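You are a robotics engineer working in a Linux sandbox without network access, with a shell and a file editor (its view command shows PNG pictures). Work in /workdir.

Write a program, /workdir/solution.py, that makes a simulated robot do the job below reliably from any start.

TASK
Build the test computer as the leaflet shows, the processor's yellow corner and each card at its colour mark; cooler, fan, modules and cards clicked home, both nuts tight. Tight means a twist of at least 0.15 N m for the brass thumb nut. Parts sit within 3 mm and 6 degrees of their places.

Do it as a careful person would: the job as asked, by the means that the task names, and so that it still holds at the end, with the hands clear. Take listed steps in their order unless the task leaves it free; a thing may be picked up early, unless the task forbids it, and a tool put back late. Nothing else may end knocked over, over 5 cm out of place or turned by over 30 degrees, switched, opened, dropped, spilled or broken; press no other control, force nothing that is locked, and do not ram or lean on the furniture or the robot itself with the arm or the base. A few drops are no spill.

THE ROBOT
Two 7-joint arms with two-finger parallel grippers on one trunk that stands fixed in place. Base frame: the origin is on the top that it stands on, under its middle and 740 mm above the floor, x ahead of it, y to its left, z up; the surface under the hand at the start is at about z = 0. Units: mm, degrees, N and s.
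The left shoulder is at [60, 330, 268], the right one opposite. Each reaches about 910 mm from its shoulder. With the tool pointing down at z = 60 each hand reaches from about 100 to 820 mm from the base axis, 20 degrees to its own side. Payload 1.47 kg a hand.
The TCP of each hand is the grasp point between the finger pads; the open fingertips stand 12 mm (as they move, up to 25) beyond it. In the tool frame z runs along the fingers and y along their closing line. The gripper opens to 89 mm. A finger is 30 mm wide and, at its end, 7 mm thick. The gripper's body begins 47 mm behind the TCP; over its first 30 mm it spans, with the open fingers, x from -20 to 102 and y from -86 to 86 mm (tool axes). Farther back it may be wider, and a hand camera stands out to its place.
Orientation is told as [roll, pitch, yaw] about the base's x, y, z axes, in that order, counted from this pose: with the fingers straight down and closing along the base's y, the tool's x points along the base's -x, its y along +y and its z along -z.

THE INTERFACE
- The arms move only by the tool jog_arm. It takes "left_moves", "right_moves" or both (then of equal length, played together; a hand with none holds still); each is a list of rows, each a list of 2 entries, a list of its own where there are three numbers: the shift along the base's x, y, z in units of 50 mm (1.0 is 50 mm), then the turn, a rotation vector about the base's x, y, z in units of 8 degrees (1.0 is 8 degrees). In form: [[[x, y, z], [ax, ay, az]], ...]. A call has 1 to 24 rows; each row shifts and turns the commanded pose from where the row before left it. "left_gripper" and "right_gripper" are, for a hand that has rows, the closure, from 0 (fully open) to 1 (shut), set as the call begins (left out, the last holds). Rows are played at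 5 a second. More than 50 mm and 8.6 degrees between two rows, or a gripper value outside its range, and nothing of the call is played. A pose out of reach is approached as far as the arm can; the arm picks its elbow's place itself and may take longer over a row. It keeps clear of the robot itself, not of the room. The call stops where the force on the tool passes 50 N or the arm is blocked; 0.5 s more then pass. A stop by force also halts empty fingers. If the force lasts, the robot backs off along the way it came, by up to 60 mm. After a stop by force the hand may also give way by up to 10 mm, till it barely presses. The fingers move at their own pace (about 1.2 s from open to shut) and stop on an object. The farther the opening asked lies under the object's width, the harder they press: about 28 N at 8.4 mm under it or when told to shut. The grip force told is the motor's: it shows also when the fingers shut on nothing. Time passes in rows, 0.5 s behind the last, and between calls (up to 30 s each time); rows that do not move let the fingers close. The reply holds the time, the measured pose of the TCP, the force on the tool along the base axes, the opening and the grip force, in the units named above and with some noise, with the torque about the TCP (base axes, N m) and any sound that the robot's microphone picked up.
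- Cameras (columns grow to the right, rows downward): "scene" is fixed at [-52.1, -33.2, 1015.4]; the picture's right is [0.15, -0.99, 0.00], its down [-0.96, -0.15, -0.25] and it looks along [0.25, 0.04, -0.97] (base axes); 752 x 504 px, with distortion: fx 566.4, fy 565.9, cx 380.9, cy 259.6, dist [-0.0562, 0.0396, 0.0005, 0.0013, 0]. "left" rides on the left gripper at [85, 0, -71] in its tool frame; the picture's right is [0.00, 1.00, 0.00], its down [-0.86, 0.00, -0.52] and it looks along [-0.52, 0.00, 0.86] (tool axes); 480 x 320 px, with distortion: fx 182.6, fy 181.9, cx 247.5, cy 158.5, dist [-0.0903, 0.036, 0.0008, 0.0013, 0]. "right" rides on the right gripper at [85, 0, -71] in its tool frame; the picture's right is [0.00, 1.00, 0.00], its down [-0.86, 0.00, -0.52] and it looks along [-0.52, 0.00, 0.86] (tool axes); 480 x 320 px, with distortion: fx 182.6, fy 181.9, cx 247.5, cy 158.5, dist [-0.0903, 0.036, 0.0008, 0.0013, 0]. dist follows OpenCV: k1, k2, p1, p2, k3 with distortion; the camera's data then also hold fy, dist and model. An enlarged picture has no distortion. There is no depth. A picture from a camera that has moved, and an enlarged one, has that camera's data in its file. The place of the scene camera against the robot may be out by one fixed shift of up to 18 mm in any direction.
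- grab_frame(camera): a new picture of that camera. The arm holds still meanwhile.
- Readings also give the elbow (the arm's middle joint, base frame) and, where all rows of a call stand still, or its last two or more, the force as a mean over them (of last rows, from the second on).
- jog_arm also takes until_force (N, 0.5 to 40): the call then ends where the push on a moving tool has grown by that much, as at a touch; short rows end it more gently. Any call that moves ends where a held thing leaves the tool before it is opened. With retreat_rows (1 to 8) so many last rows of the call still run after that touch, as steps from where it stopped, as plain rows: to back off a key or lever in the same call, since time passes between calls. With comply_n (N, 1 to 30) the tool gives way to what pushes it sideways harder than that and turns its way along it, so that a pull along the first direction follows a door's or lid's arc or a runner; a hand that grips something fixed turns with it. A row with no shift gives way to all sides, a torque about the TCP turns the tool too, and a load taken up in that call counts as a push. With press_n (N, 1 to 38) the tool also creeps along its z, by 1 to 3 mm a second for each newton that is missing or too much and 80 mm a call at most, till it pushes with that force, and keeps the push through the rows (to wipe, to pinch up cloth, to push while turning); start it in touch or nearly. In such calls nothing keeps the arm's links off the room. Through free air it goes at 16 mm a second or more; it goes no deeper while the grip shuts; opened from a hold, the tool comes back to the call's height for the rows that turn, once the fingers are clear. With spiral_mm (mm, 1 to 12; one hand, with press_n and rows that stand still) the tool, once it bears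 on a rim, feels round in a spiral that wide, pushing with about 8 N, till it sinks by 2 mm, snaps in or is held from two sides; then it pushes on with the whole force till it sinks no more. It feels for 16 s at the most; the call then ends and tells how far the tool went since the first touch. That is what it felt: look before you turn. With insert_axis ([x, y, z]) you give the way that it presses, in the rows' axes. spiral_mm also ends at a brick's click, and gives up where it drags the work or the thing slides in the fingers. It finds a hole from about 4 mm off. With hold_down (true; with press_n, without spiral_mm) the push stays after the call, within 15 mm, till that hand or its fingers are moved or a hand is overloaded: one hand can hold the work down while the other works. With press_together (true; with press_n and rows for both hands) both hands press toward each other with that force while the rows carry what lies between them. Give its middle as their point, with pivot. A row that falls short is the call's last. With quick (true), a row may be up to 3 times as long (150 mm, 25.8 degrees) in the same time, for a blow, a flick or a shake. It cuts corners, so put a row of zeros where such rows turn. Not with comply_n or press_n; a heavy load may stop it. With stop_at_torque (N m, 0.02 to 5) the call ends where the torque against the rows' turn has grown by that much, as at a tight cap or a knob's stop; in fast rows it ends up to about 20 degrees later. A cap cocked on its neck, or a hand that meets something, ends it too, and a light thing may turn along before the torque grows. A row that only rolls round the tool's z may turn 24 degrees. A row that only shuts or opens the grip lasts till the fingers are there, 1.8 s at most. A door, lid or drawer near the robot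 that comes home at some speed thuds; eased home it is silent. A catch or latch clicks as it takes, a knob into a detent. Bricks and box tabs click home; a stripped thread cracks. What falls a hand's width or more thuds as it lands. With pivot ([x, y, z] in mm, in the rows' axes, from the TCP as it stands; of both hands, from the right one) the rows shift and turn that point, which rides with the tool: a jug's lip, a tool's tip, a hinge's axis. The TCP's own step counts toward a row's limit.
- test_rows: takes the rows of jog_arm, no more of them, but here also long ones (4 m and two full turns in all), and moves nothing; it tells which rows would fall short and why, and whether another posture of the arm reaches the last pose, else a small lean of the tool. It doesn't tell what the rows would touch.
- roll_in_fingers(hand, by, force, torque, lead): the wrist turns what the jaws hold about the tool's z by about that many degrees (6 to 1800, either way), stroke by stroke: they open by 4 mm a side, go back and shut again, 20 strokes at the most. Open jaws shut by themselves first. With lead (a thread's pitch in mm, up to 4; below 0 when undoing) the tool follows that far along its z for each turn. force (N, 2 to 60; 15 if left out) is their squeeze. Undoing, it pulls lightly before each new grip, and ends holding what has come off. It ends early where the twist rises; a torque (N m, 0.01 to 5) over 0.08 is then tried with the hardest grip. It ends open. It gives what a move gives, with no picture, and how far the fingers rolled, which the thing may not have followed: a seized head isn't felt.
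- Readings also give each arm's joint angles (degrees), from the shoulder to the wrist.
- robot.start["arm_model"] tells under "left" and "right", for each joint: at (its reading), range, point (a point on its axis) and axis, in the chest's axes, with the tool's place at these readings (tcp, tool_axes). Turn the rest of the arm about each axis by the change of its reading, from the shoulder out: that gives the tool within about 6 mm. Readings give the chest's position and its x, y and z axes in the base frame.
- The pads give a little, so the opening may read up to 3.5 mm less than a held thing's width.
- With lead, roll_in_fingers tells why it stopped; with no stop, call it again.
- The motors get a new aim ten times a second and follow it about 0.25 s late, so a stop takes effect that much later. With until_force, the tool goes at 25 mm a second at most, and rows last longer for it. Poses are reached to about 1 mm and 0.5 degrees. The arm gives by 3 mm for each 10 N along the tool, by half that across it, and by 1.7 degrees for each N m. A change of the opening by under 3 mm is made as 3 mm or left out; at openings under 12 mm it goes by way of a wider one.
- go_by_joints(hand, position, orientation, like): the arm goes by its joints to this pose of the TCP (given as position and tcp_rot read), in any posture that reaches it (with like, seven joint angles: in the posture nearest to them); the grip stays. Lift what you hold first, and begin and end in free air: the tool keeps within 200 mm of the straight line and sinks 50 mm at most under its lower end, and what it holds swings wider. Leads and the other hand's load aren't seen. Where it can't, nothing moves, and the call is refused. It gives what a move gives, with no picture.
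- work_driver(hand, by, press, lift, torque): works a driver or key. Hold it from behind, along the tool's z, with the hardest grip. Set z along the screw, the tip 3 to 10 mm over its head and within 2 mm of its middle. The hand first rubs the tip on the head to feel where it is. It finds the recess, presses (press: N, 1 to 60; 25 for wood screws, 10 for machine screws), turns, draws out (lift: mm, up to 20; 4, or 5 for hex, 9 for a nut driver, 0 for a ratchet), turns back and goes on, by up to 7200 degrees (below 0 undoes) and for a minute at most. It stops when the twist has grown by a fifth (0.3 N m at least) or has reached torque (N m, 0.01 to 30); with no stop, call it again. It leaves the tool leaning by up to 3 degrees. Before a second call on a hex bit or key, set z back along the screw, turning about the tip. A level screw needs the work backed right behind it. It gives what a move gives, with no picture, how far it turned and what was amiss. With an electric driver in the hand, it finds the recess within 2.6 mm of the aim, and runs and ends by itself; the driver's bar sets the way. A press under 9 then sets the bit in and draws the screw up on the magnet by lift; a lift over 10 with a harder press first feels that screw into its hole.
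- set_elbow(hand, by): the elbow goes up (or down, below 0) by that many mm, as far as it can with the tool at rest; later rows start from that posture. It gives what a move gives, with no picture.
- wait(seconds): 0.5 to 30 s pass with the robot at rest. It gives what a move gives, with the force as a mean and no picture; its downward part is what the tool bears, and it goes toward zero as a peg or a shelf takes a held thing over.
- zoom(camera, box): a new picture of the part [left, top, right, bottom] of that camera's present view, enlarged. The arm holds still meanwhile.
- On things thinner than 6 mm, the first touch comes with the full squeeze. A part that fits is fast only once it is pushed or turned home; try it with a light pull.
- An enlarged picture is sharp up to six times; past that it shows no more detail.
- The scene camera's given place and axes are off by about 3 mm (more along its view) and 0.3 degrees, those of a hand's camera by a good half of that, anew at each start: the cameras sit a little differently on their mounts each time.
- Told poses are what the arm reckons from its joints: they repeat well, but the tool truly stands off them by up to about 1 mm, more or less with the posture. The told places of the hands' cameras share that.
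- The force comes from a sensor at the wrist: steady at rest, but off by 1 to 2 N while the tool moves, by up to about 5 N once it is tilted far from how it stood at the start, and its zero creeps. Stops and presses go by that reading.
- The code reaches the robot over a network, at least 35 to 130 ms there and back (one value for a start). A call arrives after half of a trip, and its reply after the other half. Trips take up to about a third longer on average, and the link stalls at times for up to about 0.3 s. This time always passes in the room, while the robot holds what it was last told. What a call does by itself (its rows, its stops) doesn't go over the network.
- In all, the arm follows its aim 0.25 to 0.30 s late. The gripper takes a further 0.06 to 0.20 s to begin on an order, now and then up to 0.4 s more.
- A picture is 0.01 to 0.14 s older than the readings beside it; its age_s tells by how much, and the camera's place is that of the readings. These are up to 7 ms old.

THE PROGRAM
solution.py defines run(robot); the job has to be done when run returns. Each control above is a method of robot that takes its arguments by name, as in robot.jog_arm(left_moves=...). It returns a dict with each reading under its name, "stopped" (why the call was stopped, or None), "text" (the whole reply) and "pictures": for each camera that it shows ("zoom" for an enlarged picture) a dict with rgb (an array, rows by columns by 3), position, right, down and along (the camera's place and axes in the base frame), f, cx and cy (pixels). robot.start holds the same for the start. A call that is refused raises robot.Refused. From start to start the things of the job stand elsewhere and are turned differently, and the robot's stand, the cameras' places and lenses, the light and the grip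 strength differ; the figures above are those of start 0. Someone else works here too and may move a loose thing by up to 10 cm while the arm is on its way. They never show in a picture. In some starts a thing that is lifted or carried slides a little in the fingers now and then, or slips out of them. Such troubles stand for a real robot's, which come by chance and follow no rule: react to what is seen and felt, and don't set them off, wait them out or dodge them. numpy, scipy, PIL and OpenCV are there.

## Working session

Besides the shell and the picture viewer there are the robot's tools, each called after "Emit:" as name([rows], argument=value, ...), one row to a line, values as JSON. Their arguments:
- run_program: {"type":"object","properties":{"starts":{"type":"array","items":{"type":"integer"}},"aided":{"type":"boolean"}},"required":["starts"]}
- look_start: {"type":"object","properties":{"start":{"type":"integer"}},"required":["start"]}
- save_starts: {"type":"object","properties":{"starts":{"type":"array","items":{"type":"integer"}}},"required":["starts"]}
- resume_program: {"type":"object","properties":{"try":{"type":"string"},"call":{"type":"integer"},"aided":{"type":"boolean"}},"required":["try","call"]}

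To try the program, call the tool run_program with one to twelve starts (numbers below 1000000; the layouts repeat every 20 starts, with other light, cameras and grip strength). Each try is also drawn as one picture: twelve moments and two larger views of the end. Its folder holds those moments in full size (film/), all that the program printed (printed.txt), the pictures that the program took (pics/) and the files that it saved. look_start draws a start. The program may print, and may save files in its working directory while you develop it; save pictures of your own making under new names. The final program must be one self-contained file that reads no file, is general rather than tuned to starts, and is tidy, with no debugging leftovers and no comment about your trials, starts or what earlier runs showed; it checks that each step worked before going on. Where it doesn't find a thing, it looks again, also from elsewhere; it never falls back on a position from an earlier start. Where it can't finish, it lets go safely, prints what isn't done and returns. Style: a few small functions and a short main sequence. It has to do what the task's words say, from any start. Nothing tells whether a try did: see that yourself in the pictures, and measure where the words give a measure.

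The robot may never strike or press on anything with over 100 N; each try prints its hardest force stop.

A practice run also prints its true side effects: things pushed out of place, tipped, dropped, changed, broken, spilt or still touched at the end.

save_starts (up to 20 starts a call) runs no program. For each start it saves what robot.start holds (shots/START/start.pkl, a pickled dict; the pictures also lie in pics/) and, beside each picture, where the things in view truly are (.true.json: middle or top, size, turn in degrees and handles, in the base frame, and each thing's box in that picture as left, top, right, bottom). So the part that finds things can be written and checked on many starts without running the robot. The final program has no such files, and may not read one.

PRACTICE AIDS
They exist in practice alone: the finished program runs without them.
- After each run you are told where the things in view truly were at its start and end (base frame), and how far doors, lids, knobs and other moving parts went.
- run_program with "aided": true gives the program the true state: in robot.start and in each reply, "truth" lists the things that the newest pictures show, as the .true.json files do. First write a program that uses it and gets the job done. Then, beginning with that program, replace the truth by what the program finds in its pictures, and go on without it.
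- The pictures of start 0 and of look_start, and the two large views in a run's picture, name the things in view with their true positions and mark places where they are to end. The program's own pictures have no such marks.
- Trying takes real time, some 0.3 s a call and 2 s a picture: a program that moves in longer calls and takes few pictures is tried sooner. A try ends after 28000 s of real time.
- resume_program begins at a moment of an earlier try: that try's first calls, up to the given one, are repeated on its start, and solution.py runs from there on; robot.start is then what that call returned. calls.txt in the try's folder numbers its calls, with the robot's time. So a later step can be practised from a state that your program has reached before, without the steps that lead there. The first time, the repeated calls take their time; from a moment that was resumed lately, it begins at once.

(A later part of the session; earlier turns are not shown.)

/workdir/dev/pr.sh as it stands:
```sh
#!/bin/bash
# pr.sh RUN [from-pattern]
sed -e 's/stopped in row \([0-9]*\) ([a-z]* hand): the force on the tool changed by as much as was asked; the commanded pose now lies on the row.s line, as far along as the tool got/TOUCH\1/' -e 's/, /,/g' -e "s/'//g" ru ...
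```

```bash
cd /workdir && cat dev/x5.py dev/pq.sh dev/sum.py; ls runs | tail -40 | tr '\n' ' '; python3 dev/sum.py 030 | cut -c1-200 | head -80
```

```text
NAMES={'processor':'processor','cooler':'processor cooler','fan':'cooler fan','regulator':'regulator module','memory':'memory module','red':'video card','blue':'sound card','green':'modem card','clamp':'clamp bar','nut':'brass thumb nut'}
D={'views':[],'truth':{}}
def snap(room,key,lost=None):
    for arm in room.arms: arm.park()
    D['truth'][key]=t=truth_now(room)
    for arm in room.arms:
        D['views'].append((key,arm.side,'wide',_keep(arm.look((300,-230*arm.chain.mirror,0),290))))
    return t
def close_ups(room,key,tag,c,hover=True):
    c=np.array(c,float)
    for arm in room.arms: D['views'].append((key,arm.side,tag+' far',_keep(arm.look(c,85))))
    if not hover: return
    best=max(((arm.posture_for([upright(*c[:2],170,yaw)@DOWN@frame((0,a,0)) for a in (-45,45)]),arm,yaw) for arm in room.arms for yaw in range(0,360,45)),key=lambda o:o[0][1])
    (posture,margin),arm,yaw=best; note('hover',tag,arm.side,yaw,margin)
    if margin<0: return
    P=upright(*c[:2],170,yaw)@DOWN
    arm.travel(posture,P@frame((0,-45,0)))
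    for a in (-45,45):
        arm.glide(P@frame((0,a,0)),within=3); D['views'].append((key,arm.side,tag+' near',_keep(arm.look(c,40 if 'nut' in tag else 90))))
    arm.park()
def nearest(t,part):
    return min((a for a in t if a['name']==NAMES[part.name.split()[0]]),key=lambda a:np.linalg.norm(np.array(a['centre'])-part.middle),default=None)
def look_again(room,part):
    lost=False
    for arm in room.arms:
        if arm.load() and not holds(arm,part): note('LOST at',arm.pose[:3,3]); part.set(part.pose,None); lost=True
        arm.rise()
    if part.base in room.arms: return
    key='again%d'%_G['n']; t=snap(room,key); a=nearest(t,part)
    note('now',a and (a['centre'],a['yaw'],a['tilt'],a['foot_top_z']),'was',part.middle)
    for b in t:
        o=[c for c in D['truth']['start'] if c['name']==b['name']]
        if 'holder' in b['name'] or 'chassis' in b['name']:
            if np.abs(np.array(b['centre'])-o[0]['centre']).max()>2: note('MOVED',b['name'],o[0]['centre'],b['centre'])
    if a is None: raise RuntimeError('not seen')
    if lost: close_ups(room,key,part.name,a['centre']); raise RuntimeError('lost')
    if np.linalg.norm(np.array(a['centre'])-part.middle)>8:
        note('MOVED'); close_ups(room,key,part.name,a['centre'],False)
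        if a['tilt']>3 or part.kind.is_board: raise RuntimeError('tilted')
        part.set(upright(*a['centre'],a['yaw'])@frame(-part.shape.middle),None)
def run(robot):
    robot=Log(robot)
    try:
        room,resumed=make_room(robot)
        for arm in room.arms: arm.calibrate()
        t=snap(room,'start'); seen=t+[a for a in robot.start['truth'] if not any(a['centre']==b['centre'] for b in t)]
        set_from_truth(room,seen); D['truth']['start']=seen; D['start']=_G['start']
        for k,thing in enumerate(room.things[:3]):
            for arm in room.arms:
                if k==0 or k==1+(arm.side=='left'): D['views'].append(('start',arm.side,thing.name,_keep(arm.look(thing.middle*(1,1,.3),170))))
        for part in room.parts:
            if part.base is None: close_ups(room,'start',part.name,nearest(seen,part)['centre'],abs(getattr(part,'tilt',0))>2)
        skip=set()
        for k,part in enumerate(room.parts):
            if k in skip or getattr(part,'tilt',0)>3 and k>9: continue
            print('==',part.name); snap(room,k); checkpoint(room,k)
            try: install(room,part)
            except (Trouble,RuntimeError) as e:
                print(repr(e)); skip|={0:{1,2},1:{2},9:{10,11}}.get(k,set())
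                if part.base in room.arms: break
        snap(room,'end')
    except Exception: _tb.print_exc()
    _pk.dump(D,open('data.pkl','wb')); _save(); print(' '*3000+'.')
#!/bin/bash
R=${1:-$(ls runs | tail -1)}; dev/pr.sh $R "${2:-.}" ${3:-260} | grep -v "go_\|force: 6\|gripper\|checkpoint" | grep -v "jog [rl]  p.*F\[-\?[01]\.[0-9],-\?[01]\.[0-9],-\?[01]\.[0-9]\] g[0-9./]*  $"
import sys,re,glob
pre=sys.argv[1] if len(sys.argv)>1 else sorted(glob.glob('runs/*'))[-1][5:8]
for d in sorted(glob.glob('runs/%s*'%pre)):
    print('#####',d); out=''; side=''
    for l in open(d+'/printed.txt'):
        l=re.sub(r"stops so far: \d+, the hardest at \d+ N( \| )?","",l.rstrip("\n")); t=l.strip()
        if t in('','.') or t.startswith('checkpoint'): continue
        if l.startswith('=='): out+='\n'+l[3:].replace('memory module','mem')[:7]+':'; side=''; continue
        m=re.match(r'fit#(\d+) (\w+) ([\d.]+) \[(.*)\]',t)
        if m:
            v=[float(x) for x in m[4].split()]; big=max(map(abs,v))
            out+=' %s%d'%(m[2][0]+m[2][-1].lower(),round(100*float(m[3])))+('(#%s %s)'%(m[1],','.join('%.0f'%x for x in v)) if big>4.5 or float(m[3])<.5 else ''); continue
        m=re.match(r'#(\d+) (\d+)s (\w+) (\w) (.*)',t)
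        if m:
            if "'gripper': 1.0" in t: r=re.search(r' r\[(.*?)\]',t)[1].split(','); out+=' [%s p%.0f g%s]'%(m[4],float(r[1]),re.search(r' g([\d.]+)',t)[1])
            ex=re.split(r' g[\d.]+/\d+ ?(?:\[[^\]]*\])? ?',t)[-1].strip()
            ex=re.sub(r'stopped in row \d+ \(\w+ hand\): the force on the tool changed by as much[^|]*','' if "'force': 4" in t else 'TOUCH',ex).replace('heard: snap','').strip(' |')
            if ex: out+=' <#%s %s>'%(m[1],ex[:170])
            continue
        if t.startswith('* truth') and len(t)<140: continue
        t=re.sub(r'\s+',' ',t); t=re.sub(r'(\d\.\d)\d+',r'\1',t).replace(', ',',')
        if t.startswith('* press'): t=t[:t.index(']')+1]
        out+=' '+(t[2:] if t.startswith('*') else '\n   !! '+t)[:400]
    print(out[:3800])
015_start14 016_start14 017_start14 018_start14 019_start14 020_start14 021_start14 022_start14 023_start14 024_start14 025_start14 026_start14 027_start20 027_start21 027_start22 027_start26 028_start40 028_start44 029_start40 030_start40 030_start41 030_start42 030_start43 030_start44 030_start45 031_start44 032_start45 033_start45 034_start100 034_start104 035_start100 035_start101 035_start102 035_start103 035_start104 035_start105 035_start106 035_start107 035_start108 035_start109 ##### runs/030_start40
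 Fs90 Fs75 hover nut 1 right 180 22.1
process: Pr98 Pr73 [l p-0 g15.2] 
   !! processor: the fingers missed it now ([238.0,-199.0,22.0],-90.0,0,[20.0,25.0]) was [ 224.2 -194.2 22.2] MOVED Pr97 Pr74 [l p-0 g17.0] 
   !! processor: the fingers missed it now ([248.0,-201.0,20.0],-91.0,21,[10.0,30.0]) was [ 236.7 -198.9 21.9] MOVED 
   !! RuntimeError('tilted')
regulat: Rr77(#6 -0,1,0,0,-6,0) Rr82(#7 0,-0,-0,0,-6,-0) [l p-10 g1.5] Fs97 Rr69 Cs89 Cs84 touch 6.3 press True [ 0.1 1.2 -0.3]
mem 1: My93 My91 [r p30 g1.5] Fs96 My78 Cs79 Cs87 touch 4.2 press True [ 0.0 -0.6 0.5]
mem 2: My86 My81 [r p30 g1.1] Fs93 My65 Cs86 Cs81 touch 5.0 press True [-0.9 -0.5 0.4]
red car: Cd67 Cd63 [l p10 g1.5] Fs92 Cd70 Cs86 Cs92 touch 5.2 press True [-0.6 -0.5 1.0]
blue ca: Cd54 Cd73 [l p10 g1.5] Fs92 Cd62 Cs83 Cs88 touch 5.1 press True [-0.4 -0.5 1.3]
green c: Cd63 Cd57 [l p10 g1.5] Fs90 Cd56 Cs84 Cs87 touch 7.5 press True [ 0.1 -0.1 -0.5]
clamp b: Br94 Br88 [l p10 g14.1] Cs74 Br87 Br85 Cs81 touch -1.6 Br83 check [ 0.9 -0.9 -0.0] [-0.0 -0.1 -0.0]
nut 2: 
   !! nut 2: no hand can take it to its place now ([262.0,-365.0,10.0],131.0,44,[-6.0,26.0]) was [ 203. -327. 18.] MOVED 
   !! RuntimeError('tilted')
##### runs/030_start41
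 Fs100 Fs97 hover nut 1 right 45 35.0
process: Pr97 Pr78 [r p-0 g44.8] Cs78 Pr63 Pr77 Cs66 touch 3.4 Pr90 check [-0.1 -0.0 0. ] [-0.0 -0.1 -0.1 ]
cooler: Cr72 Cr85 [r p-0 g52.2] Cs75 Cr69 Cr68 Cs87 touch 5.7 press True [ 0.2 -0. 0.1]
fan: Fn84 Fn79 [l p-0 g50.0] <#127 heard: thud | stopped (left hand): the held thing left the tool; the commanded pose is now the measured one> 
   !! fan: the left arm was stopped on its way LOST at [286.8 -12.1 165. ] now ([284.0,-16.0,6.0],173.0,0,[0.0,12.0]) was [286.4 -11.1 145.8] hover fan right 0 35.0 
   !! RuntimeError('lost')
regulat: Rr91 Rr75 [r p0 g1.5] Fs94 Rr67 Cs85 Cs80 touch 6.4 press True [-1.2 0.9 -0.5]
mem 1: My93 My92 [r p30 g1.5] Fs88 My47(#26 -0,0,1,-0,0,0) Cs79 Cs88 touch 4.6 press True [ 0.1 0.1 -0.4]
mem 2: 
   !! memory module 2: no hand can take it to its place now ([188.0,-169.0,27.0],-90.0,6,[12.0,43.0]) was [ 187. -170. 27.8] 
   !! memory module 2: no hand can take it to its place now ([188.0,-169.0,27.0],-90.0,6,[12.0,43.0]) was [ 187. -170. 27.8] 
   !! memory module 2: no hand can take it to its place 
   !! Trouble('gave up on the memory module 2')
red car: Cd79 Cd76 [l p0 g1.5] Fs89 Cd56 Cs87 Cs81 touch 7.8 press True [-4.0 0.5 0.2 ]
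blue ca: Cd82 Cd77 [l p-0 g1.5] Fs89 Cd55 Cs56(#39 1,5,-0,0,0,-0) Cs75 touch 5.8 press True [-1.3 -1.1 0.6]
green c: Cd79 Cd80 [l p-10 g1.9] Fs71 Cd58 Cs56 Cs72 touch 7.7 press True [-0.5 -0.9 -1.1]
clamp b: Br100 Br91 [l p20 g14.1] Cs75 Br89 Br80 Cs82 touch -2.1 Br81 check [-0.3 -0.1 -0.0] [-0. 0.0 0.0]
nut 2: Nt59 Nt51 [l p0 g23.7] <#397 stopped in row 4 (left hand): the held thing left the tool; the commanded pose is now the measured one> 
   !! nut 2: the left hand met something LOST at [ 251.4 -276.5 158.9] now ([258.0,-276.0,18.0],109.0,0,[10.0,25.0]) was [ 251.3 -277.2 135.8] hover nut 2 left 180 35.0 
   !! RuntimeError('lost')
##### runs/030_start42
 Fs86 Fs79
process: Pr95 Pr87 [r p0 g44.8] Cs72 Pr67 Pr84 Cs61 touch 3.0 Pr84 check [-0.1 0.0 -0.0] [ 0.1 -0.1 0.0]
cooler: Cr57 Cr80 [r p20 g52.0] Cs69 Cr74 Cr71 Cs85 touch 5.6 press True [-1.1 0.3 -0.1]
fan: Fn98 Fn75 [r p0 g50.0] Cs68 Fn71 Fn88 Cs89 touch 6.5 press True [-1.2 0.5 0.8]
regulat: Rr84 Rr67 [r p0 g1.6] Fs97 Rr84 Cs87 Cs86 touch 8.6 press True [-2.6 -0.6 -4.6]
mem 1: My86 My77 [l p0 g1.2] Fs91 My51 Cs88 Cs82 touch 5.6 <#205 stopped in row 2 (left hand): the force on the tool passed its limit at 50 N (the readings are from after the stop); the commanded pose
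   !! memory module 1: it did not go in Fs90 My52 Cs90 Cs87 touch 5.2 press True [-0.3 1.0 1.2]
mem 2: My79 My74 [l p-0 g1.6] Fs96 My59 Cs92 Cs83 touch 4.1 press True [-0.4 0.3 0.9]
red car: Cd76 Cd77 [l p0 g1.6] Fs93 Cd57 Cs91 Cs86 touch 5.4 press True [-1.2 -0.9 0.0]
blue ca: Cd66 Cd53 [l p0 g1.6] Fs93 Cd62 Cs87 Cs83 touch 6.2 press True [-1.2 -0.2 0.1]
green c: Cd65 Cd52 [l p-0 g1.6] Fs92 Cd59 Cs84 Cs80 touch 5.7 press True [-1.7 -0.4 0.4]
clamp b: Br100 Br98 [l p-0 g14.0] Cs74 Br89 Br85 Cs80 touch 19.7 
   !! clamp bar: it did not go in Cs76 Br94 Br89 Cs77 touch 18.5 
   !! clamp bar: it did not go in Cs77 Br92 Br85 Cs72 touch 19.8 
   !! clamp bar: it did not go in 
   !! Trouble('gave up on the clamp bar')
##### runs/030_start43
 Fs100 Fs100 hover nut 1 right 225 35.0
process: Pr95 Pr85 [r p0 g44.8] Cs74 Pr62 Pr80 Cs91 touch 3.3 Pr88 check [ 0.2 -0.0 0.1] [-0.1 -0.2 0.0]
cooler: Cr66 Cr86 [r p-0 g52.1] Cs60 Cr66 Cr62 Cs91 touch 6.2 press True [ 0.1 0.4 -0.3]
fan: Fn97 Fn76 [r p-0 g50.0] Cs62 Fn82 Fn88 Cs86 touch 4.9 press True [-0.5 0.5 0.5]
regulat: Rr84 Rr77 [r p0 g1.8] Fs96 Rr87 Cs86 Cs85 touch 5.5 press True [-1.4 0.3 -0.0]
mem 1: My90 My88 [r p10 g1.0] Fs88 My84 Cs79 Cs87 touch 4.2 press True [-0.3 -0.3 0.1]
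mem 2: My86 My88 [l p0 g1.0] Fs91 My55 Cs88 Cs85 touch 5.8 press True [-0.8 0.6 0.1]
red car: Cd67 Cd76 [l p0 g1.8] Fs93 Cd66 Cs85 Cs88 touch 6.2 press True [ 0.2 -0.9 -0.4 ]
blue ca: Cd78 Cd78 [l p-0 g1.8] Fs92 Cd67 Cs84 Cs88 touch 6.3 press True [-0.0 -1.5 -0.7 ]
green c: Cd63 Cd57 [l p0 g1.8] Fs93 Cd68 Cs78 Cs78 touch 6.2 press True [ 0.1 -1.0 -0.2]
clamp b: Br97 Br95 [l p0 g14.0] Cs74 Br81 Br80 Cs76 touch 0.2 Br87 check [-0.0 -0.6 -0.0] [-0.0 -0.0 -0.3]
nut 2: Nt59 Nt58 [r p0 g23.4] Cs65 Nt74 Nt89 Cs63 touch 9.2 
   !! nut 2: it did not go in Cs66 Nt72 Nt90 Cs64 touch 9.5 
   !! nut 2: it did not go in Cs66 Nt72 Nt86 Cs67 touch 9.6 
   !! nut 2: it did not go in 
   !! Trouble('gave up on the nut 2')
##### runs/030_start44
 Fs98 Fs88 hover cooler right 0 35.0
process: Pr95 Pr86 [r p-0 g45.0] Cs83 Pr75 Pr78 Cs76 touch 3.3 Pr91 check [-0.1 0.0 -0.1 ] [-0. -0.2 -0.1]
cooler: Cr49(#9 -3,1,-0,0,-0,-4) Cr27(#10 -0,0,-0,-0,-0,-0) 
   !! cooler: it is not where it was now ([400.0,-144.0,28.0],-78.0,15,[-6.0,61.0]) was [ 400.1 -140.8 27.9] Cr51 Cr30(#12 -1,-1,-0,0,-0,-0) 
   !! cooler: it is not where it was now ([400.0,-144.0,28.0],-78.0,15,[-6.0,61.0]) was [ 400.0 -140.9 27.9] Cr48(#13 -0,-0,0,0,-0,1) Cr28(#14 -1,-1,-0,0,-0,-1) 
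   !! cooler: it is not where it was 
   !! Trouble('gave up on the cooler')
regulat: 
```

```bash
cd /workdir && cat dev/y1.py dev/y2.py dev/y3.py; for r in runs/031* runs/032* runs/033*; do echo $r; grep -v "^  fit" $r/printed.txt | cut -c1-230 | head -40; done
```

```text
def run(robot):
    robot=Log(robot); s='right'
    def J(rows,**k): return robot.jog_arm(**{s+'_moves':[[list(np.array(r[:3])/50),[0,0,(r[3] if len(r)>3 else 0)/8]] for r in rows]+[STILL]*2},**k)
    J([(0,0,-1)]*3)
    for R in (1,2):
        a=np.linspace(0,2*np.pi,9); P=np.r_[[[0,0]],np.c_[np.cos(a),np.sin(a)]*R,[[0,0]]]
        J([(*d,0) for d in np.diff(P,axis=0)])
        J([(0,0,-1)]*3)
    J([(0,0,-1)]*3)
    J([(0,0,1)]*4)
    J([(0,0,0,-20)]*6)
    J([(0,0,1)]*5)
    J([(0,0,1)]*5)
    J([(0,0,1)]*5)
    print(' '*3000+'.')
def run(robot):
    robot=Log(robot)
    room,_=make_room(robot); room.put_leaflet(600)
    for arm in room.arms: arm.park()
    arm=room.arms[0]
    for gap in (24,45):
        arm.grip(gap)
        for lean in ((0,15,30,45,-15,-30) if gap==24 else (0,)):
            tips=upright(450,-400,0,180)@DOWN@frame(turn=(0,lean,0))
            tool=tips@frame((0,0,-fingertip(arm.gap)))
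            arm.go(raised(tool,170))
            h=16*abs(np.sin(np.radians(lean)))
            arm.glide(raised(tool,h+4),until_force=3)
            f0=arm.force; out=[]
            for k in range(12):
                arm.jog(raised(arm.aim,-1.0)); t=arm.pose@frame((0,0,fingertip(arm.gap)))
                out.append((round(t[2,3],1),round((arm.force-f0)[2],1)))
                if out[-1][1]>4: break
            note('gap',arm.gap,'lean',lean,'cam z',round((arm.pose@arm.mount)[2,3]),'box',round(h,1),[(float(a),float(b)) for a,b in out[-4:]])
            arm.rise()
    print(' '*3000+'.')
def run(robot):
    robot=Log(robot); s='left'
    def J(rows,**k):
        r=robot.jog_arm(**{s+'_moves':[[list(np.array(r[:3])/50),[0,0,(r[3] if len(r)>3 else 0)/8]] for r in rows]+[STILL]*2},**k); print('   T',r[s+'_wrist_torque'],r[s+'_joint angles'][6]); return r
    def R(by): robot.roll_in_fingers(hand=s,by=by,force=15,torque=.25,lead=1)
    R(100); J([(0,0,0,20)]*5)
    R(150); J([(0,0,0,15)]*10)
    R(300); R(300); 
    J([(0,0,0,0)]*2)
    for k in range(3):
        J([(0,0,0,20)]*5,left_gripper=.64)
        J([(0,0,0,0)]*5+[(0,0,-.03,-10)]*10,left_gripper=1,stop_at_torque=.2)
        J([(0,0,0,0)]*3,left_gripper=.64)
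    print(' '*3000+'.')
runs/031_start44
  #1 557s jog r  p[367.6, -15.6, 149.3] r[-0.3, -0.1, 129.0] F[-2.2, -2.3, 5.8] g23.2/28  
  #2 560s jog r  p[368.0, -15.8, 149.0] r[-0.2, 0.0, 129.0] F[-2.1, -2.5, 6.2] g23.2/28  
  #3 562s jog r  p[368.2, -15.9, 148.7] r[-0.4, -0.1, 129.0] F[-2.8, -3.1, 10.7] g23.2/28  
  #4 565s jog r  p[368.3, -16.0, 148.6] r[-0.4, 0.0, 128.9] F[-1.8, -3.5, 9.1] g23.2/28  
  #5 566s jog r  p[368.4, -15.9, 148.4] r[-0.4, 0.0, 128.9] F[-3.1, -5.4, 14.2] g23.2/28  
  #6 568s jog r  p[368.6, -15.8, 147.0] r[-0.3, 0.0, 129.0] F[-4.9, -7.3, 17.6] g22.9/28  
  #7 570s jog r  p[368.4, -15.9, 146.9] r[-0.4, 0.0, 128.9] F[-2.4, -4.6, 11.2] g22.9/28  
  #8 574s jog r  p[365.2, -16.0, 140.6] r[-0.1, 0.6, 9.4] F[-5.0, -1.5, 0.2] g22.9/28  
  #9 576s jog r  p[365.2, -15.9, 140.6] r[-0.3, 0.6, 9.4] F[-1.9, 1.7, -12.7] g22.9/28  
  #10 578s jog r  p[364.2, -15.7, 142.7] r[-0.4, 0.8, 9.5] F[-5.5, 1.9, -17.6] g22.9/28  
  #11 580s jog r  p[363.9, -15.7, 147.9] r[-0.4, 0.8, 9.5] F[-4.7, 1.4, -17.5] g22.9/28  
                                                                                                                                                                                                                                      
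runs/032_start45
  #1 2s go_ r  p[388.9, -279.2, 294.4] r[-27.7, -16.8, -53.0] F[0.7, 2.0, 1.1] g88.9/0 [59, -12, -31, 118, -25, 99, -91] 
  #2 4s go_ r  p[479.2, -394.3, 436.0] r[7.9, 0.2, -138.9] F[-0.3, 0.3, -0.2] g88.9/0 [18, -13, -19, 97, -10, 90, -43] 
  #3 5s go_ r  p[344.6, -350.3, 499.9] r[0.1, 0.2, 179.8] F[-0.2, -0.1, 0.3] g88.9/0 [-4, -27, 0, 96, 0, 110, -4] 
  #4 7s go_ l  p[372.0, 273.1, 429.8] r[-0.6, 0.1, 91.6] F[-0.3, 0.0, -0.3] g88.9/0 [28, -29, -12, 110, -6, 98, -71] 
  #5 9s go_ l  p[344.6, 350.4, 500.0] r[0.2, 0.2, -179.9] F[0.0, -0.1, 0.3] g88.9/0 [-3, -27, 0, 96, 0, 110, -4] 
  #6 13s jog r {'gripper': 0.73} p[344.7, -350.4, 499.7] r[0.1, 0.0, 179.9] F[0.0, -0.2, 0.0] g23.4/0  
  #7 14s go_ r  p[435.8, -377.1, 354.8] r[0.0, -0.2, 179.8] F[0.4, 0.1, 0.0] g23.4/0 [-4, -19, -2, 115, -1, 84, -6] 
  #8 15s go_ r  p[449.8, -400.3, 194.6] r[0.0, -0.2, 179.8] F[-0.3, 0.2, -0.4] g23.4/0 [-8, -12, -2, 135, 0, 57, -10] 
  #9 23s jog r {'force': 3} p[449.7, -399.8, 28.3] r[0.1, 0.0, 179.8] F[-0.2, -0.1, -0.1] g23.4/0  
  #10 24s jog r  p[449.5, -399.6, 27.7] r[0.1, 0.0, 179.8] F[-0.1, -0.3, 0.0] g23.4/0  
  #11 25s jog r  p[449.5, -399.8, 26.6] r[0.1, 0.0, 179.8] F[0.0, 0.0, 0.0] g23.4/0  
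  #12 26s jog r  p[449.9, -400.0, 26.2] r[0.1, 0.0, 179.8] F[0.0, -0.1, 0.4] g23.4/0  
  #13 27s jog r  p[449.9, -400.0, 26.2] r[0.1, 0.1, 179.8] F[-0.9, -0.1, 2.7] g23.4/0  
  #14 29s jog r  p[449.9, -400.0, 26.1] r[0.1, 0.1, 179.8] F[-2.3, 0.1, 5.3] g23.4/0  
  * gap 23.4 lean 0 cam z 97 box 0.0 [(1.5, 0.1), (1.1, 0.5), (1.1, 2.8), (1.0, 5.4)]
  #15 30s jog r  p[450.0, -400.2, 44.1] r[0.1, 0.0, 179.8] F[0.0, -0.2, 0.1] g23.4/0  
  #16 32s jog r  p[449.4, -399.9, 168.0] r[0.1, 0.0, 179.8] F[-0.2, 0.0, 0.0] g23.4/0  
  #17 33s go_ r  p[443.8, -400.1, 193.6] r[-0.1, 15.1, 180.0] F[-0.4, -0.8, -0.6] g23.4/0 [-10, -23, -1, 150, 4, 38, -14] 
  #18 41s jog r {'force': 3} p[443.6, -399.6, 32.4] r[0.0, 15.1, -180.0] F[-0.4, -0.4, -0.6] g23.4/0  
  #19 42s jog r  p[443.7, -399.8, 31.2] r[0.0, 15.1, -180.0] F[-0.3, -0.4, -0.7] g23.4/0  
  #20 43s jog r  p[443.8, -399.9, 30.1] r[0.0, 15.1, -180.0] F[-0.5, -0.5, -0.5] g23.4/0  
  #21 44s jog r  p[443.9, -399.8, 29.2] r[0.0, 15.1, -180.0] F[-0.6, -0.6, -0.8] g23.4/0  
  #22 45s jog r  p[443.9, -399.9, 29.0] r[0.0, 15.1, -180.0] F[-1.4, -0.3, 2.2] g23.4/0  
  #23 46s jog r  p[443.9, -399.9, 28.9] r[0.0, 15.1, -180.0] F[-2.6, 0.5, 5.9] g23.4/0  
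  * gap 23.4 lean 15 cam z 119 box 4.1 [(5.8, 0.1), (4.9, -0.2), (4.7, 2.8), (4.6, 6.5)]
  #24 48s jog r  p[443.3, -400.2, 47.5] r[0.0, 15.1, -180.0] F[-0.3, -0.5, -0.7] g23.4/0  
  #25 50s jog r  p[443.1, -400.8, 171.3] r[0.0, 15.1, -180.0] F[-0.4, -0.5, -0.4] g23.4/0  
  #26 52s go_ r  p[436.9, -400.2, 191.2] r[0.1, 29.8, 180.0] F[-0.9, -0.9, -1.3] g23.4/0 [-44, -36, 35, 160, 54, 30, -52] 
  #27 59s jog r {'force': 3} p[437.7, -399.8, 33.4] r[0.1, 29.9, -180.0] F[-0.6, -1.3, -1.2] g23.4/0  
  #28 60s jog r  p[437.5, -399.8, 32.6] r[0.1, 30.0, -180.0] F[-0.8, -1.1, -1.0] g23.4/0  
  #29 61s jog r  p[437.9, -399.9, 31.5] r[0.2, 30.0, -179.9] F[-0.7, -1.1, -1.2] g23.4/0  
  #30 62s jog r  p[437.2, -400.2, 30.9] r[0.1, 30.0, -179.9] F[-0.7, -1.1, -1.0] g23.4/0  
  #31 64s jog r  p[437.2, -400.3, 30.1] r[0.1, 30.0, -180.0] F[-1.0, -0.9, -0.8] g23.4/1  
  #32 65s jog r  p[437.3, -400.3, 30.0] r[0.1, 30.0, -180.0] F[-1.7, -1.0, 2.0] g23.4/0  
  #33 66s jog r  p[437.3, -400.4, 30.0] r[0.1, 30.0, -180.0] F[-3.0, -0.9, 5.1] g23.4/0  
  * gap 23.4 lean 30 cam z 133 box 8.0 [(9.1, 0.2), (8.3, 0.4), (8.2, 3.2), (8.2, 6.3)]
  #34 67s jog r  p[437.5, -400.4, 48.2] r[0.2, 30.0, -180.0] F[-0.8, -1.0, -1.3] g23.4/0  
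  #35 69s jog r  p[437.2, -399.8, 172.8] r[0.2, 30.0, -179.9] F[-0.8, -1.2, -1.4] g23.4/0  
  #36 71s go_ r  p[432.3, -400.0, 188.1] r[-0.2, 44.7, 179.8] F[-1.2, -1.5, -2.0] g23.4/0 [-42, -39, 38, 166, 94, 23, -84] 
  #37 78s jog r {'force': 3} p[432.5, -399.7, 33.4] r[-0.1, 45.2, 179.9] F[-1.2, -1.2, -1.7] g23.4/0  
runs/033_start45
  #1 656s rol l {'by': 100, 'force': 15, 'torque': 0.25, 'lead': 1} p[379.7, 203.3, 148.4] r[0.1, -0.1, 171.7] F[-0.2, 0.0, 0.2] g35.7/0 [27, -18, -6, 149, -2, 49, 15] heard: thud | fingers rolled: 100.0 | strokes: 2
  #2 658s jog l  p[379.3, 203.5, 148.1] r[-0.2, 0.0, -88.5] F[-0.4, 0.3, -0.1] g35.7/0  
   T [-0.05, -0.06, 0.0] 109.7
  #3 661s rol l {'by': 150, 'force': 15, 'torque': 0.25, 'lead': 1} p[379.3, 203.5, 148.0] r[-0.2, 0.0, -88.5] F[-0.5, 0.4, 0.0] g0.0/23 [12, -18, 10, 149, 4, 49, 110] fingers rolled: 0.0 | strokes: 0 | stopped: the jaws are shut,
  #4 663s jog l  p[379.0, 203.4, 147.4] r[0.2, 0.0, 20.6] F[0.3, 0.5, -0.3] g0.0/23  left hand out of reach, approached as far as the arm can: row 8 (row 8: the arm would meet the robot's body; short by 0.0 mm and 11.0 degrees)
   T [-0.08, 0.04, 0.01] 175.2
  #5 665s rol l {'by': 300, 'force': 15, 'torque': 0.25, 'lead': 1} p[379.1, 203.3, 148.0] r[0.1, 0.0, 20.5] F[0.3, 0.2, -0.3] g0.0/23 [-59, -65, 70, 144, 59, 81, 175] fingers rolled: 0.0 | strokes: 0 | stopped: the jaws are shut,
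  #6 667s rol l {'by': 300, 'force': 15, 'torque': 0.25, 'lead': 1} p[379.1, 203.3, 148.0] r[0.1, 0.0, 20.5] F[0.1, 0.3, -0.3] g0.0/23 [-59, -65, 70, 144, 59, 81, 175] fingers rolled: 0.0 | strokes: 0 | stopped: the jaws are shut,
  #7 668s jog l  p[379.1, 203.3, 148.0] r[0.1, 0.0, 20.5] F[0.1, 0.2, -0.3] g0.0/22  
   T [-0.03, 0.0, 0.0] 175.2
  #8 670s jog l {'gripper': 0.64} p[379.0, 203.2, 147.9] r[0.1, 0.0, 20.8] F[0.2, 0.2, 0.2] g31.8/0  left hand out of reach, approached as far as the arm can: row 1 (row 1: the arm would meet the robot's body; short by 0.0 mm and 
   T [-0.05, 0.02, 0.01] 175.5
  #9 674s jog l {'gripper': 1, 'torque': 0.2} p[379.2, 203.1, 148.1] r[0.0, 0.2, -79.3] F[-0.2, 0.5, -0.1] g0.0/23  
   T [-0.09, -0.04, 0.01] 86.0
  #10 676s jog l {'gripper': 0.64} p[379.2, 203.1, 148.0] r[0.0, 0.2, -79.3] F[-0.1, 0.6, -0.1] g31.8/0  
   T [-0.11, -0.03, 0.0] 86.0
  #11 678s jog l {'gripper': 0.64} p[379.1, 202.8, 148.2] r[0.0, 0.1, 20.8] F[-0.4, 0.5, 0.1] g31.8/0  
   T [-0.08, -0.06, 0.0] 175.3
  #12 683s jog l {'gripper': 1, 'torque': 0.2} p[379.1, 203.4, 147.9] r[0.0, 0.1, -79.2] F[-0.3, 0.1, 0.1] g0.0/22  
   T [-0.02, -0.06, 0.0] 85.8
  #13 685s jog l {'gripper': 0.64} p[379.1, 203.3, 147.9] r[0.0, 0.1, -79.2] F[-0.3, 0.1, 0.1] g31.8/0  
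   T [-0.02, -0.05, 0.01] 85.8
  #14 687s jog l {'gripper': 0.64} p[379.5, 203.2, 148.0] r[0.1, -0.1, 20.6] F[-0.3, 0.7, -0.1] g31.8/0  
   T [-0.11, -0.05, 0.0] 175.2
  #15 692s jog l {'gripper': 1, 'torque': 0.2} p[379.4, 203.3, 148.4] r[-0.1, 0.0, -79.1] F[-0.2, 0.2, -0.1] g0.0/23  
   T [-0.04, -0.03, 0.0] 86.1
  #16 694s jog l {'gripper': 0.64} p[379.4, 203.3, 148.3] r[-0.1, 0.0, -79.1] F[-0.1, 0.3, -0.1] g31.8/0  
   T [-0.04, -0.03, 0.0] 86.1
                                                                                                                                                                                                                                      
```

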